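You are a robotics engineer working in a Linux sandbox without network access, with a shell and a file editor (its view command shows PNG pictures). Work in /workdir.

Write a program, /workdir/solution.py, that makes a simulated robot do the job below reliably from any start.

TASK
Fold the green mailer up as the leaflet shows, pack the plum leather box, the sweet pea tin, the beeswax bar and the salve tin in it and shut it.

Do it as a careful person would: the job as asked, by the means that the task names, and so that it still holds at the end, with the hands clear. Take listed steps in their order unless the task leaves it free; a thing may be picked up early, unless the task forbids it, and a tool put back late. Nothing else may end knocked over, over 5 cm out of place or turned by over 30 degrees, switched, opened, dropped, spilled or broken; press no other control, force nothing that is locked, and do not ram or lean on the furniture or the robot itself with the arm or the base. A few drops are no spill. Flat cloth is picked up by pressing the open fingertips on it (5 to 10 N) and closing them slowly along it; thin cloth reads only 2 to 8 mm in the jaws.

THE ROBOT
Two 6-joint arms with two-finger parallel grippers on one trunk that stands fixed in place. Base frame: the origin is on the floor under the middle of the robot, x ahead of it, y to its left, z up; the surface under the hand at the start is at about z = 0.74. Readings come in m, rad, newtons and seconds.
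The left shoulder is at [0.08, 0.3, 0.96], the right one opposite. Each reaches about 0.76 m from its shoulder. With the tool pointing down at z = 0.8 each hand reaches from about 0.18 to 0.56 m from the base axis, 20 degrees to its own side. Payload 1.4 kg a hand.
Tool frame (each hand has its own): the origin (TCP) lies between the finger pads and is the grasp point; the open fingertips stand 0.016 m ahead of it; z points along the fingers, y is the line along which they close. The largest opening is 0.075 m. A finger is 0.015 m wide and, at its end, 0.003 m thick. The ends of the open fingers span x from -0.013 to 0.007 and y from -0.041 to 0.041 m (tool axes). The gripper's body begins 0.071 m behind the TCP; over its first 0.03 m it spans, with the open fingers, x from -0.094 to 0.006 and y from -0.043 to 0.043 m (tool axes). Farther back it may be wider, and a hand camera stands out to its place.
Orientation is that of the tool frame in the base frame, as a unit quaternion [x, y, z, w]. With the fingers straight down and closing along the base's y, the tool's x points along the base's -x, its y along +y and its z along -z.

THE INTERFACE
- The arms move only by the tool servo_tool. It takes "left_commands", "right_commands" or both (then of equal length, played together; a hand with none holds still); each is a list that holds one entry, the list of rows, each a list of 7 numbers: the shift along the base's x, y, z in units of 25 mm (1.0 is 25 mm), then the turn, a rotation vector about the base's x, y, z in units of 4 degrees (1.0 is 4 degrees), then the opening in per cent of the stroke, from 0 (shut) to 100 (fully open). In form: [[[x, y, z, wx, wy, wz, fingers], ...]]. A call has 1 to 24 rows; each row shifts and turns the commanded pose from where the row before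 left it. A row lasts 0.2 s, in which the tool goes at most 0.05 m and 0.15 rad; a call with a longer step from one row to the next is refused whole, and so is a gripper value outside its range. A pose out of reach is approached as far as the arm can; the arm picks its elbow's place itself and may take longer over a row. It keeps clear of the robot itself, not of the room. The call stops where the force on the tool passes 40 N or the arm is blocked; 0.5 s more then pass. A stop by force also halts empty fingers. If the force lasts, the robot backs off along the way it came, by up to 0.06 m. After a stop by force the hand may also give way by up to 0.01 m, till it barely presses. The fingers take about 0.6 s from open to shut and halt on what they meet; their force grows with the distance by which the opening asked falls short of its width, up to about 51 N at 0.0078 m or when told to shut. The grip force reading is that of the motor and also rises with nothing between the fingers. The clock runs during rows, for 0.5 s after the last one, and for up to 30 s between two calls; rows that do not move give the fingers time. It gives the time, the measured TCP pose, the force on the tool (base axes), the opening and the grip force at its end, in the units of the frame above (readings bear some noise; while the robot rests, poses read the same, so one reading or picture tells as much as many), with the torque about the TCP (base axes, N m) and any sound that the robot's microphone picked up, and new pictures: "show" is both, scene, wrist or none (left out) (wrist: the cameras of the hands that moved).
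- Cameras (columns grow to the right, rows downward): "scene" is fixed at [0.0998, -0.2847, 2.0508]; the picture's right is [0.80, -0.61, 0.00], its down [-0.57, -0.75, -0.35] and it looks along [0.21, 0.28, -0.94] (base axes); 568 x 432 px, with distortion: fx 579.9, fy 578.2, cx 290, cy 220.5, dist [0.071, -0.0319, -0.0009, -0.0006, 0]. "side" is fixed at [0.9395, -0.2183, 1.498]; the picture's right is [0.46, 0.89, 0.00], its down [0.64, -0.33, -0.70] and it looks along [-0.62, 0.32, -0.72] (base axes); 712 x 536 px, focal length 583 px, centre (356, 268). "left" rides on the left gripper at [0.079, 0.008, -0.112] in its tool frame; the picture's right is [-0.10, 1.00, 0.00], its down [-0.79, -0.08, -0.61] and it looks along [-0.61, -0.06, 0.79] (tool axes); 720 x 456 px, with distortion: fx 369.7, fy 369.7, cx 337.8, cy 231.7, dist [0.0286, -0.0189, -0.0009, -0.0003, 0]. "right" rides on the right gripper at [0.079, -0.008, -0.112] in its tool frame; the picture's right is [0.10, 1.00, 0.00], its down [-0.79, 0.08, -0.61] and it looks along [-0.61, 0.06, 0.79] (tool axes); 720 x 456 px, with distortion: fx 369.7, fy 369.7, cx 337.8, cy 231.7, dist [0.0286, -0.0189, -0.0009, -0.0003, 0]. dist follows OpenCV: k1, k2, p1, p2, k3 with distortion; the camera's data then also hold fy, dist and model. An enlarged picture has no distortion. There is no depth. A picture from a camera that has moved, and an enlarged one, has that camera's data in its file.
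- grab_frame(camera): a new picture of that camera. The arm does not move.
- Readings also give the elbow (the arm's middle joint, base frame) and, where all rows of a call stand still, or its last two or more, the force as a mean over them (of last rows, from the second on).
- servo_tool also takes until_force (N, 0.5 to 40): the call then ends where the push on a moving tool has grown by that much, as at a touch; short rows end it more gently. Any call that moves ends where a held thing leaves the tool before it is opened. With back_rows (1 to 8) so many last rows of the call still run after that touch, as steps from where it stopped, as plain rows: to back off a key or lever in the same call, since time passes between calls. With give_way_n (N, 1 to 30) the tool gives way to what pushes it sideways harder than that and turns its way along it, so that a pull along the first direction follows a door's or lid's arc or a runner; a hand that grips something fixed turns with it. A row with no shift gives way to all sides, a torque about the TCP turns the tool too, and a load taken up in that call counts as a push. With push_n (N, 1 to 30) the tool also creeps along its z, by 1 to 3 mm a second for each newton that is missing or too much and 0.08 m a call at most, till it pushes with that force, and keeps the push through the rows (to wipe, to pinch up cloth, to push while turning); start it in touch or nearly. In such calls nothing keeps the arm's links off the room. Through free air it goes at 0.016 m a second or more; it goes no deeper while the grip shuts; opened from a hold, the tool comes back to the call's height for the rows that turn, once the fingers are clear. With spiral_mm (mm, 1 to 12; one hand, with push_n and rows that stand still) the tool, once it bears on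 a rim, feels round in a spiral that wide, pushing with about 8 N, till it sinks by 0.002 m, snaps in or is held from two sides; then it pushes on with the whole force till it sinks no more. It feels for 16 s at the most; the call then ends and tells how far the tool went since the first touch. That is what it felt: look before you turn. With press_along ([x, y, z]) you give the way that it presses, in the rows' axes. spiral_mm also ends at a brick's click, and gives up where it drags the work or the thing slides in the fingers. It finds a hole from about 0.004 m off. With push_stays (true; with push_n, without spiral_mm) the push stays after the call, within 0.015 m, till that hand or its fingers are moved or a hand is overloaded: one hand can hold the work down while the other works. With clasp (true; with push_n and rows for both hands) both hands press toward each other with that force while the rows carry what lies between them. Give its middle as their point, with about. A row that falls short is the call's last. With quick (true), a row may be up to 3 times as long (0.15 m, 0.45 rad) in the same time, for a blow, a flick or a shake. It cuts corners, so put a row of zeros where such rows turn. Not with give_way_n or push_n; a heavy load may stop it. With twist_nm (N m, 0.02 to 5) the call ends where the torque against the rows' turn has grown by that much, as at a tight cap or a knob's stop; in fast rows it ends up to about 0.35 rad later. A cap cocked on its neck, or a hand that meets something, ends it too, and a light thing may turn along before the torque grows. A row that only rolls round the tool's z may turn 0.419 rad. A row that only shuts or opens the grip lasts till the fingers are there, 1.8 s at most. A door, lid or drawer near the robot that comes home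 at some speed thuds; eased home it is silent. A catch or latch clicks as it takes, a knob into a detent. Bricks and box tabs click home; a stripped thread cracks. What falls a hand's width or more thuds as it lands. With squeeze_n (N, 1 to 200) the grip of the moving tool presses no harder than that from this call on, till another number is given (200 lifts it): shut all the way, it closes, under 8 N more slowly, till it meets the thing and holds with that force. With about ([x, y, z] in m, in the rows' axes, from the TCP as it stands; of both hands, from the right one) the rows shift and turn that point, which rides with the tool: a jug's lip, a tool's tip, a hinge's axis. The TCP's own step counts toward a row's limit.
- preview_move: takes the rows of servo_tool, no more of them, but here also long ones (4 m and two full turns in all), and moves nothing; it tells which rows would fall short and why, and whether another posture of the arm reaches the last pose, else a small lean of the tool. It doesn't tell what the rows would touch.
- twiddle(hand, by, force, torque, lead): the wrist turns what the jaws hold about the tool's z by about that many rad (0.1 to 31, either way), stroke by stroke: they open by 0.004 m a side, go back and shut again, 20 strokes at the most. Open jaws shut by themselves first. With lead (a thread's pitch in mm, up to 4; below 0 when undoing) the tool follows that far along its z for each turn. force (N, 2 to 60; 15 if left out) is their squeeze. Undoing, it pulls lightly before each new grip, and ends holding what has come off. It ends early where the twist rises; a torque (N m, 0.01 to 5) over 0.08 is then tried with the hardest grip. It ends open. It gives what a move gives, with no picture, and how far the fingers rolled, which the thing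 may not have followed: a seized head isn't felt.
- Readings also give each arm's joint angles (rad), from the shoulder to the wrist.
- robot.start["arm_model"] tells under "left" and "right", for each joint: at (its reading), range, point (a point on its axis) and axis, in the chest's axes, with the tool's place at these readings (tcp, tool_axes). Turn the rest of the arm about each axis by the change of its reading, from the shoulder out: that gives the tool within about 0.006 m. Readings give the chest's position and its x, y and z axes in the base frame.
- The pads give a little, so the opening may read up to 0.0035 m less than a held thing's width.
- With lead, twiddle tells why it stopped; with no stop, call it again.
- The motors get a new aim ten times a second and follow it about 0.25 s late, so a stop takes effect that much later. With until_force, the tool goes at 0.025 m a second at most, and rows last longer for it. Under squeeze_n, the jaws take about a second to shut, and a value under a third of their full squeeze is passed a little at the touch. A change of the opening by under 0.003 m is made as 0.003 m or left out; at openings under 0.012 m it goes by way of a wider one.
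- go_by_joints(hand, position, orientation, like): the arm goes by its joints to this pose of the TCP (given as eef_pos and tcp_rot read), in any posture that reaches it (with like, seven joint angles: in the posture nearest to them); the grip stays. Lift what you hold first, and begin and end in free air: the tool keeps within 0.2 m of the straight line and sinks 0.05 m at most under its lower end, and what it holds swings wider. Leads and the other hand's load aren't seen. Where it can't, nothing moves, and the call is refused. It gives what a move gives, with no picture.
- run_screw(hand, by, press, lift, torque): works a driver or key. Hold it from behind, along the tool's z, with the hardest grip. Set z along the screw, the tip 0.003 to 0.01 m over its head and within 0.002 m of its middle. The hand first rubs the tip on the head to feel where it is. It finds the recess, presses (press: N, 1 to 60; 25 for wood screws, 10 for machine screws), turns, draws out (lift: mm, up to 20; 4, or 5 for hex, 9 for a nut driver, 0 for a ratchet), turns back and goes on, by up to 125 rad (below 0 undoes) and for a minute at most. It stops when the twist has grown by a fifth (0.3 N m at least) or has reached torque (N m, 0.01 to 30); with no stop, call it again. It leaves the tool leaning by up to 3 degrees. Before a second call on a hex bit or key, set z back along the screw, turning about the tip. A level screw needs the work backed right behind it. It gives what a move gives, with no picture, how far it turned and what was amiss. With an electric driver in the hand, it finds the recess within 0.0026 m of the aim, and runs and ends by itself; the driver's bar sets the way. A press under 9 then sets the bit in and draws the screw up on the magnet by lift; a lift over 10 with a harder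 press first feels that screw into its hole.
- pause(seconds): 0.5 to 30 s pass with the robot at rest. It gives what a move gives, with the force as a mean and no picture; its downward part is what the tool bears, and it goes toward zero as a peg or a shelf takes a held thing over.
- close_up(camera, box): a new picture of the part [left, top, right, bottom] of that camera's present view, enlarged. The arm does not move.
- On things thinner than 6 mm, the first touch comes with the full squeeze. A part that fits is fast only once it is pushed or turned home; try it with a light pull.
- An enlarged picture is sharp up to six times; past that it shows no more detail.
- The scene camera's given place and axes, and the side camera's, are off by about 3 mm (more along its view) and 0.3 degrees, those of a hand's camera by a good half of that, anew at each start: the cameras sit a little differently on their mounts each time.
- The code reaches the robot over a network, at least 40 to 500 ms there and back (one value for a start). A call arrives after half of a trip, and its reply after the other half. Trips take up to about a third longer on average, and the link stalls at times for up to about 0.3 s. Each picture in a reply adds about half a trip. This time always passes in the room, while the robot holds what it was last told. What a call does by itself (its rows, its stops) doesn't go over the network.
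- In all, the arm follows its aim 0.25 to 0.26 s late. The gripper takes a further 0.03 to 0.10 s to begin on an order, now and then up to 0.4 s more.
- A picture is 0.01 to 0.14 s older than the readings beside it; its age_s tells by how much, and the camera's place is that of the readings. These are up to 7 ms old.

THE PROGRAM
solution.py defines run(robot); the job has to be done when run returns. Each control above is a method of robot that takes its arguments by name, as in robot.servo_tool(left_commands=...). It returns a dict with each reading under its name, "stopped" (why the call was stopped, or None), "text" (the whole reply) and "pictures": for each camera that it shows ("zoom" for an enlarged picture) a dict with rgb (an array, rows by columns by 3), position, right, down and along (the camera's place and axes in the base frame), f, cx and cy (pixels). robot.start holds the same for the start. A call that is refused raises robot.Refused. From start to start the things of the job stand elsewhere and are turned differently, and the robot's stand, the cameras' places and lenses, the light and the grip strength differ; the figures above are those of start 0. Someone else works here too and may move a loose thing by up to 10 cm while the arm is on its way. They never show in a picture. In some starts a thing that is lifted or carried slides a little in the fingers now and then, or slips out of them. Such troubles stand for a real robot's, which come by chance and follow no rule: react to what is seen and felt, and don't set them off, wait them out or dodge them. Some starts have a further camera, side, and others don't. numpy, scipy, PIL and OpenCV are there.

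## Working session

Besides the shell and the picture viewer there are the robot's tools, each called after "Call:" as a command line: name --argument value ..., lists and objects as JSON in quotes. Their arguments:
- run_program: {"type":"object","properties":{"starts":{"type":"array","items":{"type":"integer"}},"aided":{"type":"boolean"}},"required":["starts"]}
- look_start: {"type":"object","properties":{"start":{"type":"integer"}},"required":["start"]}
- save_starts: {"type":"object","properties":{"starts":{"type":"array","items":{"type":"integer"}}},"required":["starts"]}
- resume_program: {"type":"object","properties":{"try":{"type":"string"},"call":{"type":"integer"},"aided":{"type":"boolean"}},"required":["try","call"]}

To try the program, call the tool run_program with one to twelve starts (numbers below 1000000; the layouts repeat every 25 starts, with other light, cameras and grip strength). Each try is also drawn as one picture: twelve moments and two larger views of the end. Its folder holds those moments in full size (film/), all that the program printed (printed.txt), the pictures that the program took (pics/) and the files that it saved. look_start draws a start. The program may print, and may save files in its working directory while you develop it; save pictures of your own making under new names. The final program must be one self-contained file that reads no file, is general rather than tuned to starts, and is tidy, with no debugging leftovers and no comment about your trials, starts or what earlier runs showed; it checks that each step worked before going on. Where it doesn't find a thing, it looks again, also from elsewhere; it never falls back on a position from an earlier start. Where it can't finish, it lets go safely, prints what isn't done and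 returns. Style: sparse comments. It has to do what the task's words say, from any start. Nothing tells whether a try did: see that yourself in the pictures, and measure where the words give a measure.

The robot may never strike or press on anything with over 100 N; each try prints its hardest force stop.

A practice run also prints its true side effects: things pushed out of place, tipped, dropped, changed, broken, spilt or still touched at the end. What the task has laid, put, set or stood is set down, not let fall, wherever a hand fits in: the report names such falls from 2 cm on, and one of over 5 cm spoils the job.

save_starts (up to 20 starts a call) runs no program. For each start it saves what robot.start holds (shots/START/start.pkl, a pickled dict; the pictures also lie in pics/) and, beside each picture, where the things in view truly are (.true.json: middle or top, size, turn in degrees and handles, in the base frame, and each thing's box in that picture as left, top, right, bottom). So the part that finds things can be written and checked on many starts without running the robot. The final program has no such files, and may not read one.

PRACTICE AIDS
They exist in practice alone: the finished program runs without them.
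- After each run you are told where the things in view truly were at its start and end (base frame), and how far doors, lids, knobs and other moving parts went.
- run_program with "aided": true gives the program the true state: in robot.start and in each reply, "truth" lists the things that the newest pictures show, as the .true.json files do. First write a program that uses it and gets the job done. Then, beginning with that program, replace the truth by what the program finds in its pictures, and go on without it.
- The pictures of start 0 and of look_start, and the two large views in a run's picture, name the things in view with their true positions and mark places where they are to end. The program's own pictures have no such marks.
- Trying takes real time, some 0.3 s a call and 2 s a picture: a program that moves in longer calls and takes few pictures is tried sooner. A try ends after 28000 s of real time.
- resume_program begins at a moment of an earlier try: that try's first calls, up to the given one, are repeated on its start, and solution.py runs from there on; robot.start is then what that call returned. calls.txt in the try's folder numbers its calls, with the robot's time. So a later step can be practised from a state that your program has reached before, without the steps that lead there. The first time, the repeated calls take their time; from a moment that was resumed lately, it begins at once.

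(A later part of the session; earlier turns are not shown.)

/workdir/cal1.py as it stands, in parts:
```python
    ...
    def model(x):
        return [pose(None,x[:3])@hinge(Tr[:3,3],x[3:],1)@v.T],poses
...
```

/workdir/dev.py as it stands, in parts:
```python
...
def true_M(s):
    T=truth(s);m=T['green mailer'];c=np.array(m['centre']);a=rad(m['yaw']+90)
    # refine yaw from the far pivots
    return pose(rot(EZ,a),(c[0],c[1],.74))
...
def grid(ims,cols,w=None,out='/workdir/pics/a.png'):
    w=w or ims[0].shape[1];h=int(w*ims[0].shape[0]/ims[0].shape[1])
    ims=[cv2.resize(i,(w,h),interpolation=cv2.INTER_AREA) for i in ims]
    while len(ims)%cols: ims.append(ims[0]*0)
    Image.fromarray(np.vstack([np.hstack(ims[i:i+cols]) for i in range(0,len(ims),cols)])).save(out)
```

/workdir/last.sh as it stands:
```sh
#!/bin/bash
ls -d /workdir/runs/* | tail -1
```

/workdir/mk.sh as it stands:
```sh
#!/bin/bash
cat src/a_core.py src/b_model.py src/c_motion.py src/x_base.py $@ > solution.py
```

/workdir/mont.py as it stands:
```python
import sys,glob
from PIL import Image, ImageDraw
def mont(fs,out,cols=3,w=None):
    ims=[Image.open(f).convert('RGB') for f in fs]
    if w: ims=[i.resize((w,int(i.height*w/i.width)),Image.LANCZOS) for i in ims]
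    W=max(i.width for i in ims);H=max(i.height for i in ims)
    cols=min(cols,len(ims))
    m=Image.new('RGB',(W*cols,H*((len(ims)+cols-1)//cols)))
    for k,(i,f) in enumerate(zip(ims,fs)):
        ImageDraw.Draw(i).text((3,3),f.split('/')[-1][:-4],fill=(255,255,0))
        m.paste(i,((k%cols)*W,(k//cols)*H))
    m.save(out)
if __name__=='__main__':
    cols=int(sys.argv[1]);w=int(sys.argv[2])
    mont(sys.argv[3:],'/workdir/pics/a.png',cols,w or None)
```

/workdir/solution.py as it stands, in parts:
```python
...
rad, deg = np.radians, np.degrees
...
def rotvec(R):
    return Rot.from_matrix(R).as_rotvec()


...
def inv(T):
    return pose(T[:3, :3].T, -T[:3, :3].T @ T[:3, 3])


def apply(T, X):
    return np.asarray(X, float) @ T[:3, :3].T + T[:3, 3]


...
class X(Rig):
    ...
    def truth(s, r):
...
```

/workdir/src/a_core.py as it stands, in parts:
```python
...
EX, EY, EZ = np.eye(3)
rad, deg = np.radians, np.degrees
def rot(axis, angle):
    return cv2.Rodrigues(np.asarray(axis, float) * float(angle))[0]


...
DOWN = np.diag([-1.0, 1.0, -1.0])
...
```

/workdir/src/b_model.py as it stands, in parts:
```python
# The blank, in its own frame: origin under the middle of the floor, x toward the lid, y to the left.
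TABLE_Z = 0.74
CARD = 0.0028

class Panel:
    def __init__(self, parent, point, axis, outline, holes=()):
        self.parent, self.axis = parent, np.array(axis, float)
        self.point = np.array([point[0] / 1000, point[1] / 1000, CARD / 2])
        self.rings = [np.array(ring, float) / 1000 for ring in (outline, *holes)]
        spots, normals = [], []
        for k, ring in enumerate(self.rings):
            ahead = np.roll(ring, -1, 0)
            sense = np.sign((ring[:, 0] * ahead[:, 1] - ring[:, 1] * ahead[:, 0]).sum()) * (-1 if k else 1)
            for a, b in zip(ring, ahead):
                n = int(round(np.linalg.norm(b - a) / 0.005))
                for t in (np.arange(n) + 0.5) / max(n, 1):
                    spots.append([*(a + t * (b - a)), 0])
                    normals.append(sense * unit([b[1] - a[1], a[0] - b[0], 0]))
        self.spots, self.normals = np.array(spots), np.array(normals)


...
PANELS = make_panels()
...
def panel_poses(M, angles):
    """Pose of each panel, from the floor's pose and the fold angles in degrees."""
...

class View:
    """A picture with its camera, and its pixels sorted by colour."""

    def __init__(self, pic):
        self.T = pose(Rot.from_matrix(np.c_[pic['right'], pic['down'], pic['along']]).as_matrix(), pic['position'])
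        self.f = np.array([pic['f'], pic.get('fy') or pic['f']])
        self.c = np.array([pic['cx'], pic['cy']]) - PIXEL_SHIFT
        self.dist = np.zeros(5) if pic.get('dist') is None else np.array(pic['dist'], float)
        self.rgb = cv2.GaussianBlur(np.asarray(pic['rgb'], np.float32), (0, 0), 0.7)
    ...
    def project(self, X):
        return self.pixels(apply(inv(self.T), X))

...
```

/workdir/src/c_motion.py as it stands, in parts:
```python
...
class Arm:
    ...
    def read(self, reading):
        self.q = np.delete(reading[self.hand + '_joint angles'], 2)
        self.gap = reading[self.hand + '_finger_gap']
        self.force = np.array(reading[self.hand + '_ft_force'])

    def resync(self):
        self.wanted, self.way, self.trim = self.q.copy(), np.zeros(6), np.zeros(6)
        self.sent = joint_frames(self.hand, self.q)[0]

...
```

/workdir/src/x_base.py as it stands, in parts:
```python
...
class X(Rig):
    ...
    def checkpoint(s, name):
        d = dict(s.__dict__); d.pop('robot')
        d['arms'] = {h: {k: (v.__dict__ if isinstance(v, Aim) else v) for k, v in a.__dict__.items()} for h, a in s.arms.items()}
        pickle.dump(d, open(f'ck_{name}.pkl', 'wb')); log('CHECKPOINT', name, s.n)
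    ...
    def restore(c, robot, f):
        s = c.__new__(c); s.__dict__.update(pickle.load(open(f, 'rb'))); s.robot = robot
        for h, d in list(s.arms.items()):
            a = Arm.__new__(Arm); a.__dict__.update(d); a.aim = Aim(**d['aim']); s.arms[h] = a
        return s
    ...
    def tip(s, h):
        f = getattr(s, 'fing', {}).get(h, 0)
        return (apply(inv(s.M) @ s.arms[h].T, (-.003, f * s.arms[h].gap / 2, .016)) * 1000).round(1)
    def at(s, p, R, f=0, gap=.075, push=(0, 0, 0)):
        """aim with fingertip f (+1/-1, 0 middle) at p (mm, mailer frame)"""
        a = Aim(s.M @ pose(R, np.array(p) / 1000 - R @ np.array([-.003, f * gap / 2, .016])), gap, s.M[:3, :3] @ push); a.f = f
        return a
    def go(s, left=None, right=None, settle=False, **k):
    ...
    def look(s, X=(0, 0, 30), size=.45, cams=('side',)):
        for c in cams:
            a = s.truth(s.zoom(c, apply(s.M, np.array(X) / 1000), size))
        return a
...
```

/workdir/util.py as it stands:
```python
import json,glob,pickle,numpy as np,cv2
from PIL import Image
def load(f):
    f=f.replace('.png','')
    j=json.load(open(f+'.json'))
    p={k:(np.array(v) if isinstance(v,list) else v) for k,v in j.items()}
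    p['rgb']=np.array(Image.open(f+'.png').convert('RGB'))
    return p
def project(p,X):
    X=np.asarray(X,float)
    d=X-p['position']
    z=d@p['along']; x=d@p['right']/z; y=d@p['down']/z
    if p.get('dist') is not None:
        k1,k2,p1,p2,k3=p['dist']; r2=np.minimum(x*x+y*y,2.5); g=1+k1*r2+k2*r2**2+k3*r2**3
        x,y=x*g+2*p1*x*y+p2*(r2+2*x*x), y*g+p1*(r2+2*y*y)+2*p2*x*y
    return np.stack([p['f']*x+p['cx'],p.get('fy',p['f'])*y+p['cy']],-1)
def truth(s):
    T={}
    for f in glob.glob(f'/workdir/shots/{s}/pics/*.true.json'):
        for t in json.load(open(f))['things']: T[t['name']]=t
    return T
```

```bash
cd /workdir
cat > exp.py <<'EOF'
@guard
def run(robot):
    x=X.restore(robot,'/workdir/runs/013_start2/ck_ears.pkl')
    px=-92
    R=rot(EX,rad(-5))@DOWN
    A=lambda y,z,F=(0,0,0):x.at((px,y,z),R,gap=0,push=F)
    def P(t): return A(104.8+50*np.cos(rad(t))-5*np.sin(rad(t)),1.4+50*np.sin(rad(t))+2*np.cos(rad(t)))
    L=lambda:x.look((px,110,30),.25).get('Lfe',0)
    x.go(left=[A(185,85),A(88,85),A(88,50)])
    for t in (45,0):
        ts=list(np.arange(100,t,-10))+[t]
        x.go(left=[P(a) for a in ts],step=.012); L()
        x.go(left=[P(a) for a in ts[::-1]],step=.02); L()
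    # back wall through the V gap
    Rh=rot(EX,rad(20))@DOWN
    H=lambda z,F=0:x.at((20,-85,z),Rh,gap=0,push=(0,0,-F))
    x.go(left=A(100,90),right=x.at((-30,-75,40),Rh,gap=0))
    R=rot(EY,rad(5))@rot(EZ,rad(90))@DOWN
    f=int(np.sign(R[0,1]))
    B=lambda X,z,F=(0,0,0):x.at((X,124,z),R,f,gap=.04,push=F)
    x.go(left=B(137,90),right=H(40))
    x.go(left=B(137,15),right=H(10),step=.012,settle=True)
    x.go(left=B(137,-2),right=H(1,12),step=.003)
    z0=x.tip('left')[2]
    x.look((130,124,5),.12)
    x.go(left=[B(130,z0,(0,0,-.5)),B(130,z0,(-2,0,-.5)),B(130,z0,(-5,0,-.5))],step=.003,rest=1)
    x0=x.tip('left')[0]
    r=64;F=5
    arc=lambda t:B(x0-r+r*np.cos(rad(t)),z0+r*np.sin(rad(t)),(-F*np.cos(rad(t)),0,-F*np.sin(rad(t))+t/20))
    x.go(left=[arc(t) for t in range(4,25,4)],step=.006); x.look((130,60,20),.45)
    x.go(left=[arc(t) for t in range(28,49,4)],step=.006); x.look((130,60,20),.45)
    x.go(left=[B(118,50),B(118,100)],step=.01); x.look((130,60,20),.45)
    x.checkpoint('a')
EOF
./mk.sh exp.py; tail -2 runs/013_start2/calls.txt
```

```text
54 108.0 s pause
55 108.2 s close_up
```

Call:
resume_program --try "runs/013_start2" --call 55 --aided true

```text
start 2: the program ran to its end; ended at 147 s after 23 calls; force stops 0; side effects: gift box is still touched; picture: runs/014_start2/film.png
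truly, at the start (base frame, m): green mailer middle [0.376, 0.053, 0.741], turned -93.0 degrees; plum leather box middle [0.579, -0.196, 0.749], turned 85.0 degrees; green mailer inside top [0.38, 0.053, 0.743], turned -93.0 degrees; sweet pea tin middle [0.381, 0.348, 0.748], turned 174.0 degrees; beeswax bar middle [0.437, 0.411, 0.748], turned 12.0 degrees; salve tin middle [0.448, -0.283, 0.749], turned 20.0 degrees; green mailer right outer wall middle [0.369, -0.089, 0.741], turned to 0.0 degrees (shut 90.0, open 0.0); green mailer right front ear middle [0.27, -0.076, 0.741], turned to -0.0 degrees (shut 90.0, open 0.0); green mailer right wall top middle [0.367, -0.126, 0.741], turned to 0.0 degrees (shut 90.0, open 0.0); green mailer right inner wall middle [0.365, -0.163, 0.741], turned to 0.0 degrees (shut 90.0, open 0.0); green mailer right back ear middle [0.468, -0.087, 0.741], turned to 0.0 degrees (shut 90.0, open 0.0); green mailer front wall middle [0.276, 0.058, 0.741], turned to 0.0 degrees (shut 90.0, open 0.0); green mailer left front ear middle [0.284, 0.193, 0.741], turned to -0.0 degrees (shut 90.0, open 0.0); green mailer left outer wall middle [0.384, 0.196, 0.741], turned to 0.0 degrees (shut 90.0, open 0.0); green mailer left wall top middle [0.386, 0.233, 0.741], turned to 0.0 degrees (shut 90.0, open 0.0); green mailer back wall middle [0.477, 0.048, 0.741], turned to -0.0 degrees (shut 90.0, open 0.0)
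truly, at the end (base frame, m): green mailer middle [0.357, 0.043, 0.741], turned -83.0 degrees; plum leather box middle [0.579, -0.196, 0.749], turned 85.0 degrees; green mailer inside top [0.361, 0.044, 0.743], turned -83.0 degrees; sweet pea tin middle [0.381, 0.348, 0.748], turned 174.0 degrees; beeswax bar middle [0.437, 0.411, 0.748], turned 12.0 degrees; salve tin middle [0.448, -0.283, 0.749], turned 20.0 degrees; green mailer right outer wall middle [0.374, -0.098, 0.742], turned to 0.0 degrees (shut 90.0, open 0.0); green mailer right wall top middle [0.378, -0.135, 0.742], turned to -0.0 degrees (shut 90.0, open 0.0); green mailer right back ear middle [0.471, -0.079, 0.742], turned to 0.0 degrees (shut 90.0, open 0.0); green mailer left back ear middle [0.44, 0.188, 0.748], turned to 12.0 degrees (shut 90.0, open 0.0); green mailer right front ear middle [0.274, -0.102, 0.742], turned to 0.0 degrees (shut 90.0, open 0.0); green mailer back wall middle [0.457, 0.055, 0.742], turned to 0.2 degrees (shut 90.0, open 0.0); green mailer right inner wall middle [0.382, -0.172, 0.742], turned to -0.0 degrees (shut 90.0, open 0.0); green mailer left lid wing middle [0.542, 0.188, 0.742], turned to 0.0 degrees (shut 90.0, open 0.0); green mailer front wall middle [0.258, 0.032, 0.742], turned to 0.0 degrees (shut 90.0, open 0.0); green mailer lid middle [0.555, 0.066, 0.742], turned to -0.2 degrees (shut 90.0, open 0.0)
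truly, parts that move: green mailer right outer wall turns from 90 (shut) to 0 (open) degrees: 0 at the start, 0 to 0 on the way, 0 at the end; green mailer right front ear turns from 90 (shut) to 0 (open) degrees: -0 at the start, -0 to -0 on the way, 0 at the end; green mailer right wall top turns from 90 (shut) to 0 (open) degrees: 0 at the start, 0 to 0 on the way, -0 at the end; green mailer right inner wall turns from 90 (shut) to 0 (open) degrees: 0 at the start, 0 to 0 on the way, -0 at the end; green mailer right back ear turns from 90 (shut) to 0 (open) degrees: 0 at the start, 0 to 0 on the way, 0 at the end; green mailer front wall turns from 90 (shut) to 0 (open) degrees: 0 at the start, 0 to 0 on the way, 0 at the end; green mailer left front ear turns from 90 (shut) to 0 (open) degrees: -0 at the start, -0 to 171 on the way, 29.4 at the end; green mailer left outer wall turns from 90 (shut) to 0 (open) degrees: 0 at the start, 0 to 0 on the way, 0 at the end
```

```bash
cd /workdir; d=$(./last.sh); cat $d/log.txt; python mont.py 4 400 $(ls $d/pics/*zoom.png | tail -4)
```

```text
34 l [-99.4, 89.5, 48.2] e[-7, 1, -2] F[0, 1, 2] g0.0  
35 l [-94.2, 135.0, 37.8] e[-2, -2, 0] F[0, -1, 3] g0.0  
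   TRUTH 36 ([0, -1, 1], 0, 0) Lfe:47
37 l [-94.1, 91.7, 49.5] e[-2, 1, -1] F[-3, 1, 1] g0.0  
   TRUTH 38 ([0, -1, 1], 0, 0) Lfe:72
39 l [-96.7, 154.0, 3.3] e[-5, -1, 0] F[1, -1, 2] g0.0  
   TRUTH 40 ([0, -1, 1], 0, 0) 
41 l [-94.1, 92.6, 49.7] e[-2, 1, -1] F[-4, 3, 2] g0.0  
   TRUTH 42 ([0, -1, 1], 0, 0) Lfe:29
43 l [-87.7, 97.6, 89.2] e[4, -2, -1] F[-1, -2, -2] g0.0 r [-29.1, -79.5, 39.0] e[1, -4, -1] F[1, 2, 1] g0.0  
44 l [135.7, 124.6, 87.2] e[-1, 1, -3] F[-9, 1, -1] g40.0 r [17.2, -86.5, 37.6] e[-3, -1, -2] F[-5, -2, 2] g0.0  
45 l [132.7, 124.3, 11.2] e[-4, 0, -4] F[0, 0, 1] g40.0 r [18.4, -86.5, 7.6] e[-2, -1, -2] F[0, 1, 1] g0.0  
46 l [134.1, 124.2, 9.7] e[-3, 0, -5] F[-8, 0, 1] g40.0 r [19.4, -86.1, 8.4] e[-1, -1, -2] F[-1, -1, -2] g0.0  
47 l [137.1, 124.8, 14.6] e[0, 1, 0] F[0, -1, -3] g40.0 r [21.1, -85.0, 9.8] e[1, 0, 0] F[-1, 0, -3] g0.0  
48 l [137.7, 124.7, 1.5] e[1, 1, 3] F[-1, 0, 4] g40.0 r [16.9, -87.8, -2.0] e[-3, -3, -3] F[0, -1, 15] g0.0  
   TRUTH 49 ([-1, -1, 1], 1, 0) Lbe:10
50 l [118.0, 125.9, 0.4] e[-11, 2, 0] F[6, 0, -1] g40.3  
51 l [69.1, 129.1, 15.7] e[-40, 5, -9] F[5, -1, -3] g40.0  
   TRUTH 52 ([-19, -9, 1], 11, 0) Lbe:12
53 l [61.9, 127.8, 38.4] e[-33, 3, -8] F[5, -1, -1] g40.0  
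   TRUTH 54 ([-19, -9, 1], 11, 0) Lbe:12
55 l [117.4, 126.1, 97.6] e[-1, 2, -2] F[-1, 0, -3] g40.0  
   TRUTH 56 ([-19, -9, 1], 11, 0) Lbe:12
CHECKPOINT a 56
```

```bash
cd /workdir && for d in runs/011_start2 runs/013_start2 runs/014_start2; do stat -c '%y %n' $d/solution.py $d/log.txt $d/film.png $(ls $d/pics/*zoom.png | head -1); done; cat grip.py
python - <<'EOF'
from dev import *
for s in range(25):
    T=truth(s);M=true_M(s);Mi=inv(M)
    print(s,(M[:2,3]*1000).round(),round(deg(rotvec(M[:3,:3])[2])),[ (n[:5],*(apply(Mi,T[n]['centre'])[:2]*1000).round().astype(int).tolist()) for n in ('plum leather box','salve tin','sweet pea tin','beeswax bar') if n in T])
EOF
```

```text
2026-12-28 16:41:26.839804352 +0000 runs/011_start2/solution.py
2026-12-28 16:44:46.528537733 +0000 runs/011_start2/log.txt
1970-01-01 00:00:00.000000000 +0000 runs/011_start2/film.png
1970-01-01 00:00:00.000000000 +0000 runs/011_start2/pics/006_zoom.png
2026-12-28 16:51:51.924330167 +0000 runs/013_start2/solution.py
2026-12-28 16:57:27.657789782 +0000 runs/013_start2/log.txt
1970-01-01 00:00:00.000000000 +0000 runs/013_start2/film.png
1970-01-01 00:00:00.000000000 +0000 runs/013_start2/pics/039_zoom.png
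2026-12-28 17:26:01.330030015 +0000 runs/014_start2/solution.py
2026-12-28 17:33:58.093891813 +0000 runs/014_start2/log.txt
1970-01-01 00:00:00.000000000 +0000 runs/014_start2/film.png
1970-01-01 00:00:00.000000000 +0000 runs/014_start2/pics/072_zoom.png
from dev import *
rec={n:r for n,name,r,c in pickle.load(open('runs/005_start2/rec.pkl','rb'))}
off=rad([-0.27, 0.45, -0.45, 0.67, -0.08, -2.79])
ims=[]
S=3
for n,f,plane,val in ((2,'004','y',.0375),(5,'008','x',.005),(8,'011','x',.005)):
    v=View(load(f'runs/005_start2/pics/{f}_zoom.png'))
    T=joint_frames('left',np.delete(rec[n]['left_joint angles'],2)+off)[0]
    a=np.arange(-120,100,1/S)/1000;z=np.arange(-140,40,1/S)/1000
    Z,A=np.meshgrid(z,a,indexing='ij')
    P=np.stack([A,0*A+val,Z] if plane=='y' else [0*A+val,A,Z],-1)
    im=np.clip(v.sample(v.rgb,v.project(apply(T,P)))*1.7,0,255).astype(np.uint8)
    for k in range(-120,100,20):
        cv2.line(im,((k+120)*S,0),((k+120)*S,999),(255,255,0),1);cv2.putText(im,str(k),((k+120)*S+2,12),0,.4,(255,255,0))
    for k in range(-140,40,20):
        cv2.line(im,(0,(k+140)*S),(999,(k+140)*S),(255,255,0),1);cv2.putText(im,str(k),(2,(k+140)*S-2),0,.4,(255,255,0))
    ims.append(im)
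grid(ims,3)
0 [307.  91.] 25 [('plum ', -167, -281), ('salve', -24, -340), ('sweet', 172, 275), ('beesw', 69, 318)]
1 [306.  19.] -25 [('plum ', 130, -278), ('salve', 217, -199), ('sweet', 80, 343), ('beesw', -144, 229)]
2 [376.  53.] -3 [('plum ', 216, -238), ('salve', 89, -332), ('sweet', -10, 295), ('beesw', 42, 361)]
3 [345.  69.] -11 [('plum ', -8, -336), ('salve', 95, -321), ('sweet', 158, 328), ('beesw', -132, 270)]
4 [302.  -8.] -4 [('plum ', -65, -350), ('salve', 74, -410), ('sweet', 232, 261), ('beesw', -30, 321)]
5 [435. -29.] 3 [('plum ', -130, -230), ('salve', 139, -319), ('sweet', 204, 314), ('beesw', -87, 354)]
6 [415.  62.] 9 [('plum ', -90, -302), ('salve', 216, -322), ('sweet', 144, 240), ('beesw', 236, 212)]
7 [341.  -6.] -11 [('plum ', 189, -270), ('salve', 304, -257), ('sweet', 121, 249), ('beesw', -133, 263)]
8 [ 434. -129.] -11 [('plum ', 35, -346), ('salve', 219, -209), ('sweet', 36, 332), ('beesw', -51, 307)]
9 [378. -22.] 15 [('plum ', 151, -229), ('salve', -142, -260), ('sweet', 260, 252), ('beesw', 114, 324)]
10 [371. -90.] -14 [('plum ', 162, -363), ('salve', 323, -170), ('sweet', 93, 305), ('beesw', -140, 227)]
11 [319.  61.] 21 [('plum ', 76, -368), ('salve', -124, -265), ('sweet', 252, 278), ('beesw', 141, 218)]
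12 [347. -72.] 16 [('plum ', -92, -369), ('salve', 109, -274), ('sweet', 153, 253), ('beesw', 29, 329)]
13 [ 386. -133.] 19 [('plum ', -150, -278), ('salve', -183, -168), ('sweet', 311, 205), ('beesw', 116, 286)]
14 [333.  52.] 2 [('plum ', -29, -380), ('salve', -132, -247), ('sweet', 257, 311), ('beesw', -90, 305)]
15 [312.  16.] 24 [('plum ', -114, -304), ('salve', 1, -306), ('sweet', 250, 237), ('beesw', 145, 263)]
16 [422.  34.] -5 [('plum ', 104, -277), ('salve', -91, -210), ('sweet', -66, 322), ('beesw', 150, 236)]
17 [420.  80.] 26 [('plum ', -127, -363), ('salve', 168, -292), ('sweet', 371, 179), ('beesw', 209, 313)]
18 [419.  33.] -12 [('plum ', 199, -258), ('salve', 34, -312), ('sweet', -13, 346), ('beesw', 141, 249)]
19 [340. -20.] 5 [('plum ', 31, -331), ('salve', -86, -356), ('sweet', 266, 209), ('beesw', -90, 273)]
20 [453.  27.] 27 [('plum ', -139, -314), ('salve', 40, -318), ('sweet', 127, 234), ('beesw', 11, 332)]
21 [363. -22.] -2 [('plum ', -31, -351), ('salve', 93, -337), ('sweet', 303, 242), ('beesw', -76, 359)]
22 [380.  -7.] 1 [('plum ', 12, -406), ('salve', 130, -384), ('sweet', 207, 230), ('beesw', -13, 316)]
23 [350.  87.] -23 [('plum ', 213, -317), ('salve', 48, -318), ('sweet', 48, 366), ('beesw', -135, 199)]
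24 [360.  37.] -22 [('plum ', 141, -364), ('salve', 173, -257), ('sweet', -90, 293), ('beesw', 66, 310)]
```

```bash
cd /workdir && cat > plate.py <<'EOF'
from dev import *
ims=[]
for s,c in ((2,'side'),(4,'side'),(3,'scene'),(2,'scene'),(4,'scene'),(13,'side')):
    v=View(load(f'shots/{s}/pics/000_{c}.png'))
    im=np.clip(255*(v.rgb/255)**.6,0,255).astype(np.uint8).copy()
    for z,col in ((.87,(255,255,0)),(.84,(0,255,255))):
        P=np.array([[.14,.42,z],[.14,-.42,z],[-.12,-.42,z],[-.12,.42,z]])
        P=np.concatenate([np.linspace(a,b,20) for a,b in zip(P,np.roll(P,-1,0))])
        cv2.polylines(im,[np.round(v.project(P)).astype(np.int32)],True,col,1)
    ims.append(cv2.resize(im,(640,482)))
grid(ims,3)
EOF
python plate.py
```

```text
(no output)
```

View /workdir/pics/a.png

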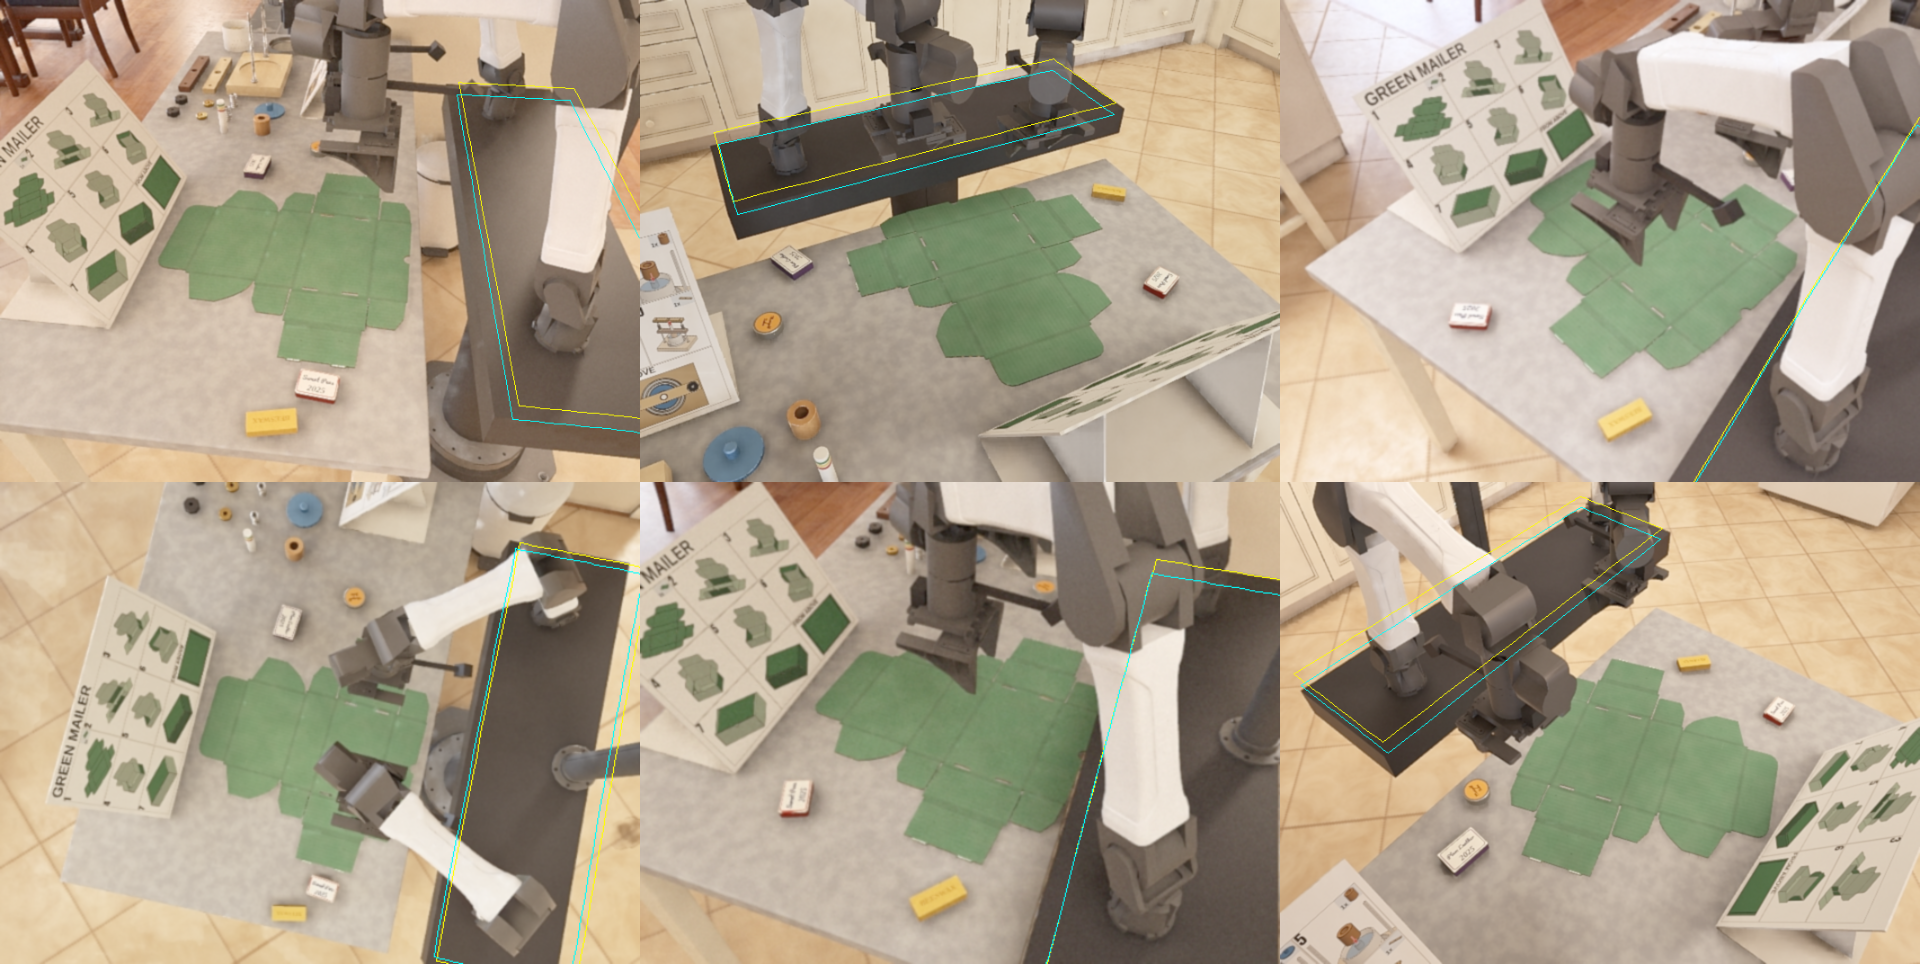

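```bash
cd /workdir && sed -n 7,40p runs/013_start2/log.txt | cut -c1-90
```

```text
5 l [-97.2, 166.6, 1.6] e[-5, 1, -2] F[-2, 1, 3] g0.0 r [-35.9, -80.2, -1.6] e[-6, -5, -2]
6 l [-95.9, 140.7, 41.5] e[-4, 3, -1] F[0, 2, -3] g0.0  
   TRUTH 8 ([0, -1, 1], 0, 0) Lfe:58
9 l [-96.4, 167.6, 4.9] e[-4, 1, 0] F[1, -1, 2] g0.0  
10 l [-95.0, 185.2, 4.0] e[-3, 0, -1] F[0, 0, 2] g0.0  
   TRUTH 11 ([0, -1, 1], 0, 0) Lfe:24
12 l [-91.2, 113.7, 51.6] e[1, 5, 0] F[-3, 3, 0] g0.0  
   TRUTH 13 ([0, -1, 1], 0, 0) Lfe:84
14 l [-96.3, 162.5, 13.9] e[-4, 0, -1] F[0, -1, 2] g0.0  
15 l [-94.0, 184.5, 12.0] e[-2, -1, 0] F[1, -2, 2] g0.0  
   TRUTH 16 ([0, -1, 1], 0, 0) Lfe:43
17 l [-93.0, 87.6, 44.6] e[-1, 4, -1] F[-3, 3, 1] g0.0  
   TRUTH 18 ([0, -1, 1], 0, 0) Lfe:114
19 l [-95.2, 151.2, 30.9] e[-3, 0, -1] F[0, -1, 2] g0.0  
20 l [-94.6, 185.0, 26.3] e[-2, 0, -1] F[-1, -1, 2] g0.0  
   TRUTH 21 ([0, -1, 1], 0, 0) Lfe:59
22 l [-94.7, 66.9, 27.4] e[-3, 3, -1] F[-4, 4, 2] g0.0  
   TRUTH 23 ([0, -1, 1], 0, 0) Lfe:148
24 l [-93.9, 137.8, 42.0] e[-2, 0, -1] F[0, -1, 2] g0.0  
25 l [-92.1, 184.4, 36.5] e[0, -1, -1] F[1, -1, 1] g0.0  
   TRUTH 26 ([0, -1, 1], 0, 0) Lfe:79
27 l [-92.8, 58.1, 10.7] e[-1, 2, 0] F[-1, 2, 3] g0.0  
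   TRUTH 28 ([0, -1, 1], 0, 0) Lfe:171
29 l [-95.3, 116.6, 48.7] e[-3, -2, -1] F[3, -3, 0] g0.0  
30 l [-97.2, 184.5, 41.8] e[-5, -1, -2] F[1, 0, 0] g0.0  
   TRUTH 31 ([0, -1, 1], 0, 0) Lfe:92
   TRUTH 33 ([0, -1, 1], 0, 0) Lfe:92
CHECKPOINT ears 33
```

```bash
cd /workdir && mkdir -p old && cp -r src old/src1 && cat > src/a_core.py <<'EOF'
import cv2
import numpy as np
from scipy.spatial.transform import Rotation as Rot

HANDS = ('left', 'right')
SIDE = {'left': 1, 'right': -1}
OTHER = {'left': 'right', 'right': 'left'}
EX, EY, EZ = np.eye(3)
TABLE_Z = 0.74
rad, deg = np.radians, np.degrees


class Failure(Exception):
    pass


def mm(*values):
    return np.array(values, float) / 1000


def unit(v):
    return np.asarray(v, float) / np.linalg.norm(v)


def rot(axis, angle):
    return cv2.Rodrigues(np.asarray(axis, float) * float(angle))[0]


def rotvec(R):
    return Rot.from_matrix(R).as_rotvec()


def pose(R=np.eye(3), p=(0, 0, 0)):
    T = np.zeros(np.broadcast_shapes(np.shape(R)[:-2], np.shape(p)[:-1]) + (4, 4))
    T[..., :3, :3], T[..., :3, 3], T[..., 3, 3] = R, p, 1
    return T


def inv(T):
    return pose(T[:3, :3].T, -T[:3, :3].T @ T[:3, 3])


def apply(T, X):
    return np.asarray(X, float) @ T[:3, :3].T + T[:3, 3]


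def hinge(point, axis, angle):
    R = rot(axis, angle)
    return pose(R, point - R @ point)


def shifted(T, by):
    return pose(p=by) @ T


def between(A, B, t):
    turn = rotvec(B[:3, :3] @ A[:3, :3].T)
    return pose(rot(turn, t) @ A[:3, :3], A[:3, 3] + t * (B[:3, 3] - A[:3, 3]))


def distance(A, B):
    return np.linalg.norm(A[:3, 3] - B[:3, 3]), np.linalg.norm(rotvec(A[:3, :3] @ B[:3, :3].T))


def heading(T):
    return np.arctan2(T[1, 0], T[0, 0])


def steps(first, last, size):
    return np.linspace(first, last, max(2, int(np.ceil(abs(last - first) / size)) + 1))


# The arm, described with the upper arm upright, the forearm level and the tool pointing down.
Q_REF = np.array([0, 0, 0.5, 0.5, 0.5, 0]) * np.pi
Q_MIN = np.array([-2.583, -1.536, 0.035, -1.536, 0.035, -2.059])
Q_MAX = np.array([3.019, 2.059, 3.054, 1.536, 3.107, 2.059])
JOINT_XZ = [(0.06, 0.919), (0.08, 0.96), (0.08, 1.224), (0.325, 1.284), (0.325, 1.21), (0.325, 1.175)]
UPPER_ARM, FOREARM = 0.264, np.hypot(0.245, 0.06)
DOWN = np.diag([-1.0, 1.0, -1.0])
TIP = mm(0, 0, 16)
STROKE = 0.075


def joint_frames(hand, q):
    """Tool pose, and a point and the axis of each joint."""
    s = SIDE[hand]
    T, points, axes = np.eye(4), [], []
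    for (x, z), axis, angle in zip(JOINT_XZ, (-s * EZ, EY, EY, EY, s * EX, s * EZ), q - Q_REF):
        point = np.array([x, 0.3 * s, z])
        points.append(apply(T, point))
        axes.append(T[:3, :3] @ axis)
        T = T @ hinge(point, axis, angle)
    return T @ pose(DOWN, (0.281, 0.3 * s, 1.0437)), np.array(points), np.array(axes)


def solve_joints(hand, T):
    """Elbow-up joint angles for tool poses; the elbow's angle is negative where the arm is too short."""
    s = SIDE[hand]
    x, y, z = np.moveaxis(T[..., :3, :] @ (-0.044, 0, -0.1663, 1) - (0.06, 0.3 * s, 0.96), -1, 0)
    yaw = np.arctan2(y, x)
    R = T[..., :3, :3] @ DOWN
    cos, sin = np.cos(yaw)[..., None], np.sin(yaw)[..., None]
    ahead, across = cos * R[..., 0, :] + sin * R[..., 1, :], cos * R[..., 1, :] - sin * R[..., 0, :]
    pitch = np.arctan2(ahead[..., 2], R[..., 2, 2])
    lean = -np.arcsin(np.clip(across[..., 2], -1, 1))
    roll = np.arctan2(across[..., 0], across[..., 1])
    u, v = np.hypot(x, y) - 0.02 + 0.074 * np.sin(pitch), z + 0.074 * np.cos(pitch)
    c = (u * u + v * v - UPPER_ARM ** 2 - FOREARM ** 2) / (2 * UPPER_ARM * FOREARM)
    bend = np.arccos(np.clip(c, -1, 1))
    shoulder = np.arctan2(u, v) - np.arctan2(FOREARM * np.sin(bend), UPPER_ARM + FOREARM * np.cos(bend))
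    elbow = np.where(c > 1, -c, bend + np.arctan2(0.06, 0.245))
    return np.stack([-s * yaw, shoulder, elbow, pitch + np.pi - shoulder - elbow, np.pi / 2 + s * lean, s * roll], -1)


def joint_room(q):
    return np.minimum(np.minimum(q - Q_MIN, Q_MAX - q).min(-1), q[..., 2] - 0.5)
EOF
python - <<'EOF'
s=open('/workdir/src/b_model.py').read()
head=s[:s.index('class View')].replace("TABLE_Z = 0.74\n","")
head=head.replace("        spots, normals = [], []\n","""        hull = cv2.convexHull(np.array(outline, np.float32))[:, 0] / 1000
        sides = np.roll(hull, -1, 0) - hull
        self.walls = np.c_[sides[:, 1], -sides[:, 0]] / np.linalg.norm(sides, axis=1)[:, None]
        self.limits = (self.walls * hull).sum(1)
        spots, normals = [], []
""")
open('/workdir/src/b_model.py','w').write(head.rstrip()+'\n')
open('/workdir/old/view.py','w').write(s[s.index('class View'):])
EOF
cat > src/c_space.py <<'EOF'


def finger_balls():
    """Rows of x, y (outward from the pad), z and radius in mm."""
    balls = []
    for z, r, n in ((14.5, 1.5, 3), (8, 2, 3), (0, 2.4, 4), (-10, 3, 5), (-22, 5, 5), (-36, 8, 5), (-52, 11, 5), (-64, 12, 5)):
        slant = max(-94, -6 - (16 - z) * 88 / 73)
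        for t in np.linspace(0, 1, n):
            thick = max(min(r, 3), r * (1 - 0.4 * t))
            balls.append((6 - r + t * (slant + 1.5 * thick - 6 + r), thick, z, thick))
    return balls


def tool_balls(hand, finger, rail):
    """Centres, radii and the jaw that carries each."""
    eye = np.array([90, 8 * SIDE[hand], -122])
    balls = [(x, jaw * y, z, r, jaw) for x, y, z, r in finger for jaw in (1, -1)]
    balls += [(*ball, 0) for ball in rail]
    balls += [(-44, 0, -115, 32, 0), (-44, 0, -140, 33, 0), (-44, 0, -170, 42, 0), (*eye, 20, 0)]
    balls += [(*(eye * (t, t, 1)), 10, 0) for t in (0, 0.22, 0.44, 0.66)]
    balls = np.array(balls, float)
    return balls[:, :3] / 1000, balls[:, 3] / 1000, balls[:, 4]


FINE = {hand: tool_balls(hand, finger_balls(),
                         [(x, y, -86, 15) for x in (-79, -56, -32, -9) for y in (-28, 0, 28)]
                         + [(x, y, -78, 7) for x in (-87, -1) for y in (-36, 36)]) for hand in HANDS}
COARSE = {hand: tool_balls(hand, [(-3, 2, 4, 13), (-17, 5, -22, 24), (-16, 9, -52, 24), (-48, 8, -48, 22), (-78, 8, -62, 18)],
                           [(x, y, -86, 27) for x in (-72, -16) for y in (-21, 21)]) for hand in HANDS}
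LINK_RADII = mm(42, 42, 34, 34, 34, 34, 46, 38, 38, 38)


def body(hand, T, gap, model):
    """Centres and radii of balls that cover the hand and the arm, for several tool poses."""
    centres, radii, jaws = model[hand]
    centres = centres + np.outer(jaws * gap / 2, EY)
    q = solve_joints(hand, T)
    yaw, pitch = -SIDE[hand] * q[:, 0], q[:, 1:4].sum(1) - np.pi

    def slanted(angle):
        return np.c_[np.sin(angle) * np.cos(yaw), np.sin(angle) * np.sin(yaw), np.cos(angle)]

    wrist = T[:, :3] @ (-0.044, 0, -0.1663, 1)
    top = wrist + 0.074 * slanted(pitch)
    shoulder = (0.06, 0.3 * SIDE[hand], 0.96) + 0.02 * slanted(0 * yaw + np.pi / 2)
    elbow = shoulder + UPPER_ARM * slanted(q[:, 1])
    links = [(wrist + top) / 2] + [top + t * (elbow - top) for t in np.linspace(0, 1, 6)]
    links += [elbow + t * (shoulder - elbow) for t in (0.25, 0.5, 0.75)]
    tool = centres @ T[:, :3, :3].transpose(0, 2, 1) + T[:, None, :3, 3]
    return np.concatenate([tool, np.stack(links, 1)], 1), np.r_[radii, LINK_RADII]


def box_distance(X, T, half):
    beyond = np.abs(apply(inv(T), X)) - half
    return np.linalg.norm(np.maximum(beyond, 0), axis=-1) + np.minimum(beyond.max(-1), 0)


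STAND = [(pose(p=(0.025, 0, 0.82)), mm(135, 440, 30)), (pose(p=(-0.1, 0, 1.2)), mm(40, 40, 400))]
MARGINS = np.r_[np.clip(0.14 * np.linalg.norm(FINE['left'][0] - TIP, axis=1) - 0.003, -0.002, 0.014), np.full(10, 0.02)]
ARM_MARGIN = 0.028
TIGHT = 60


class Space:
    """What a hand keeps clear of: the table, panels, boxes, the robot's stand and the other arm."""

    def __init__(self, panels, boxes=(), arm=None):
        self.panels, self.boxes, self.arm = panels, list(boxes), arm

    def beside(self, hand, poses, gap):
        centres, radii = body(hand, np.reshape(poses, (-1, 4, 4)), gap, COARSE)
        return Space(self.panels, self.boxes, (centres.reshape(-1, 3), np.tile(radii, len(centres))))

    def room(self, X, reach):
        room = X[:, 2] - TABLE_Z
        for T, half in self.boxes:
            near = np.flatnonzero(X[:, 2] < T[2, 3] + np.abs(T[2, :3]) @ half + reach)
            room[near] = np.minimum(room[near], box_distance(X[near], T, half))
        for name, T in self.panels.items():
            off = np.abs(X @ T[:3, 2] - T[:3, 3] @ T[:3, 2] - CARD / 2) - CARD / 2
            near = np.flatnonzero(off < reach)
            flat = (X[near] - T[:3, 3]) @ T[:3, :2]
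            beyond = (PANELS[name].walls @ flat.T - PANELS[name].limits[:, None]).max(0)
            room[near] = np.minimum(room[near], np.hypot(np.maximum(beyond, 0), np.maximum(off[near], 0)))
        return room

    def cost(self, hand, T, gap, extra=0.0):
        """Roughly the square, in mm, of how much room is missing at each tool pose; over TIGHT is too little."""
        cost = (np.maximum(0.16 - joint_room(solve_joints(hand, T)), 0) * 75) ** 2
        live = np.flatnonzero(cost < 400)
        cost[cost >= 400] = 1e4
        if not len(live):
            return cost
        X, radii = body(hand, T[live], gap, COARSE)
        lack = np.zeros(X.shape[:2])
        for box in STAND:
            lack[:, :-3] = np.maximum(lack[:, :-3], radii[:-3] + 0.016 - box_distance(X[:, :-3], *box))
        if self.arm:
            flat, (centres, sizes) = X.reshape(-1, 3).astype(np.float32), self.arm
            apart = np.sqrt(np.abs((flat ** 2).sum(1) + (centres ** 2).sum(1).astype(np.float32)[:, None]
                                   - 2 * centres.astype(np.float32) @ flat.T)) - sizes.astype(np.float32)[:, None]
            lack = np.maximum(lack, radii + ARM_MARGIN + extra - apart.min(0).reshape(lack.shape))
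        cost[live] += (600 * lack.max(1)) ** 2
        live = live[cost[live] < 400]
        X, radii = body(hand, T[live], gap, FINE)
        reach = np.tile(radii + MARGINS + extra, len(live))
        lack = 1000 * np.maximum(reach - self.room(X.reshape(-1, 3), reach), 0).reshape(X.shape[:2])
        cost[live] += 0.7 * lack.max(1, initial=0) ** 2 + 0.15 * (lack ** 2).sum(1)
        return cost


def orientations():
    k = np.arange(190) + 0.5
    tilt, bearing = np.arccos(1 - 1.1 * k / len(k)), k * np.pi * (3 - 5 ** 0.5)
    leans = Rot.from_rotvec(np.c_[np.cos(bearing), np.sin(bearing), 0 * k] * tilt[:, None]).as_matrix()
    return np.array([lean @ rot(EZ, roll) @ DOWN for lean in leans for roll in rad(np.arange(0, 360, 15))])


ORIENTATIONS = orientations()
JITTER = Rot.from_rotvec(np.r_[[[0, 0, 0]], np.random.default_rng(0).normal(0, rad(4), (120, 3))]).as_matrix()


class Station:
    """A moment of a stroke: place(R) gives the tool poses for orientations R, and what each costs."""

    def __init__(self, place, space, gap=0.0, push=(0, 0, 0)):
        self.place, self.space, self.gap, self.push = place, space, gap, push


def steer(hand, stations):
    """Tool poses through the stations that keep the most room and turn little, and the worst cost among them."""
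    options = [ORIENTATIONS] * len(stations)
    for _ in range(3):
        layers, total = [], None
        for station, R in zip(stations, options):
            T, wish = station.place(R)
            T, wish = T[wish < 200], wish[wish < 200]
            cost = station.space.cost(hand, T, station.gap)
            keep = np.flatnonzero(cost < 400)
            if not len(keep):
                return None, np.inf
            T, cost, own = T[keep], cost[keep], (cost + wish)[keep]
            came = None
            if layers:
                agree = (T[:, :3, :3].reshape(-1, 9) @ layers[-1][0][:, :3, :3].reshape(-1, 9).T).astype(np.float32)
                turn = (3 - agree) * deg(1) ** 2
                through = total.astype(np.float32) + 0.02 * turn + 2 * np.maximum(turn - 22 ** 2, 0)
                came = through.argmin(1)
                own = own + through[np.arange(len(came)), came]
            layers.append((T, cost, came))
            total = own
        k, path, worst = total.argmin(), [], 0
        for T, cost, came in layers[::-1]:
            path.insert(0, T[k])
            worst = max(worst, cost[k])
            k = None if came is None else came[k]
        options = [JITTER @ T[:3, :3] for T in path]
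    if max(distance(A, B)[1] for A, B in zip(path, path[1:])) > rad(30):
        worst = max(worst, 2 * TIGHT)
    return path, worst


def choose(hand, strokes, gaps, spaces, wish):
    """The best of several whole strokes (stroke, station, 4, 4), and its worst cost."""
    worst, total = np.zeros(len(strokes)), np.array(wish, float)
    for k, (gap, space) in enumerate(zip(gaps, spaces)):
        live = np.flatnonzero(worst < 400)
        cost = space.cost(hand, strokes[live, k], gap)
        worst[live] = np.maximum(worst[live], cost)
        total[live] += cost / len(gaps)
    best = np.argmin(total + worst)
    return best, worst[best]


def joint_line(hand, A, B):
    a, b = solve_joints(hand, A), solve_joints(hand, B)
    shift, turn = distance(A, B)
    n = int(np.ceil(max(shift / 0.02, turn / 0.09, np.abs(a - b).max() / 0.1, 1)))
    return [joint_frames(hand, a + t * (b - a))[0] for t in np.arange(1, n + 1) / n]


def route(hand, A, B, gap, space):
    """A clear way between two tool poses, as a list of poses, or None."""
    extra = 0.008
    allowed = max(20, 10 + 1.3 * space.cost(hand, np.array([A, B]), gap, extra).max())
    random = np.random.default_rng(1)

    def leg(C, D):
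        line = joint_line(hand, C, D)
        return line if space.cost(hand, np.array(line), gap, extra).max() < allowed else None

    def exits(T):
        found = [T]
        for length in (0.04, 0.08, 0.13):
            for way in (EZ, -T[:3, 2], unit(EZ + SIDE[hand] * EY), SIDE[hand] * EY, unit(EZ - EX)):
                C = shifted(T, length * way)
                if space.cost(hand, np.array([C]), gap, extra)[0] < 20 and leg(T, C):
                    found.append(C)
        return found

    direct = leg(A, B)
    if direct:
        return direct
    starts, ends = exits(A), exits(B)
    ways = [(C, D) for C in starts for D in ends]
    ways.sort(key=lambda way: sum(distance(*pair)[0] for pair in zip((A, *way), (*way, B))))
    ways = ways[1:40]
    for k in range(150):
        C, D = starts[random.integers(len(starts))], ends[random.integers(len(ends))]
        via = between(C, D, random.uniform(0.2, 0.8))
        spread = 0.03 + 0.0008 * k
        via = pose(rot(random.normal(0, 4 * spread, 3), 1) @ via[:3, :3],
                   via[:3, 3] + spread * (random.normal(0, 1, 3) + EZ + SIDE[hand] * EY / 2))
        if space.cost(hand, np.array([via]), gap, extra)[0] < 20:
            ways.append((C, via, D))
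    for way in ways:
        if all(leg(C, D) for C, D in zip(way, way[1:])):
            return [T for C, D in zip((A, *way), (*way, B)) if C is not D for T in joint_line(hand, C, D)]
    return None
EOF
cat > dev.py <<'EOF'
import sys,glob,pickle,json,time
from util import load,truth,Image
for _f in sorted(glob.glob('/workdir/src/[a-w]_*.py')):
    exec(compile(open(_f).read(),_f,'exec'))
np.set_printoptions(suppress=True,precision=3,linewidth=200)
def true_M(s):
    T=truth(s);m=T['green mailer'];c=np.array(m['centre']);a=rad(m['yaw']+90)
    return pose(rot(EZ,a),(c[0],c[1],.74))
def grid(ims,cols,w=None,out='/workdir/pics/a.png'):
    w=w or ims[0].shape[1];h=int(w*ims[0].shape[0]/ims[0].shape[1])
    ims=[cv2.resize(i,(w,h),interpolation=cv2.INTER_AREA) for i in ims]
    while len(ims)%cols: ims.append(ims[0]*0)
    Image.fromarray(np.vstack([np.hstack(ims[i:i+cols]) for i in range(0,len(ims),cols)])).save(out)
def draw(panels,hands,centre,az=-35,el=30,size=.6,boxes=(),W=480,text=''):
    """orthographic sketch; hands: list of (hand,T,gap)"""
    f=np.array([np.cos(rad(el))*np.cos(rad(az)),np.cos(rad(el))*np.sin(rad(az)),-np.sin(rad(el))]);r=unit(np.cross(f,EZ));d=np.cross(f,r)
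    P=lambda X:np.round(np.c_[(X-centre)@r,(X-centre)@d]*W/size+(W/2,W*.45)).astype(np.int32)
    im=np.full((W*3//4,W,3),235,np.uint8);items=[]
    for n,T in panels.items():
        X=apply(T,np.c_[PANELS[n].rings[0],np.zeros(len(PANELS[n].rings[0]))]);items.append(((X.mean(0)-centre)@f+(1 if X[:,2].max()<.745 else 0),'p',X,abs(T[:3,2]@unit([.3,.5,.8]))))
    for T,h in list(boxes)+STAND[:1]:
        C=apply(T,np.array([[a,b,c] for a in(-1,1) for b in(-1,1) for c in(-1,1)])*h);items.append((-9,'b',C,0))
    for h,T,g in hands:
        X,rr=body(h,T[None],g,FINE)
        for x,a in zip(X[0],rr): items.append(((x-centre)@f,'s',x[None],(a,h)))
    for _,k,X,e in sorted(items,key=lambda i:-i[0]):
        if k=='p': cv2.fillPoly(im,[P(X)],(40,int(110+90*e),60));cv2.polylines(im,[P(X)],True,(0,60,0),1)
        elif k=='b':
            U=P(X)
            for i in range(8):
                for j in (1,2,4):
                    if not i&j: cv2.line(im,tuple(U[i]),tuple(U[i|j]),(120,120,120),1)
        else:
            cv2.circle(im,tuple(P(X)[0]),max(1,int(e[0]*W/size)),(200,120,110) if e[1]=='left' else (110,130,210),-1);cv2.circle(im,tuple(P(X)[0]),max(1,int(e[0]*W/size)),(60,60,60),1)
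    cv2.putText(im,text,(4,14),0,.45,(0,0,0))
    return im
EOF
mv src/c_motion.py old/c_motion.py; python - <<'EOF'
from dev import *
q=np.array([.2,.5,1.3,1.0,1.3,.4])
for h in HANDS: print(solve_joints(h,joint_frames(h,q)[0]))
M=true_M(2);sp=Space(panel_poses(M,{'back':60}))
T=pose(ORIENTATIONS,apply(M,mm(110,90,40))-ORIENTATIONS@TIP)
t=time.time();c=sp.cost('left',T,0);print(time.time()-t,(c<400).sum(),(c<20).sum(),len(c))
print([ (n,(p.walls@p.rings[0].mean(0)-p.limits).max()<0) for n,p in PANELS.items()][:4])
grid([draw(sp.panels,[('left',T[c.argmin()],0),('right',pose(DOWN,apply(M,mm(0,-80,20))),.075)],M[:3,3],az=a) for a in (-120,170)],2)
EOF
```

```text
[0.2 0.5 1.3 1.  1.3 0.4]
[0.2 0.5 1.3 1.  1.3 0.4]
0.044846534729003906 672 161 4560
[('floor', np.True_), ('front', np.True_), ('back', np.True_), ('lid', np.True_)]
```

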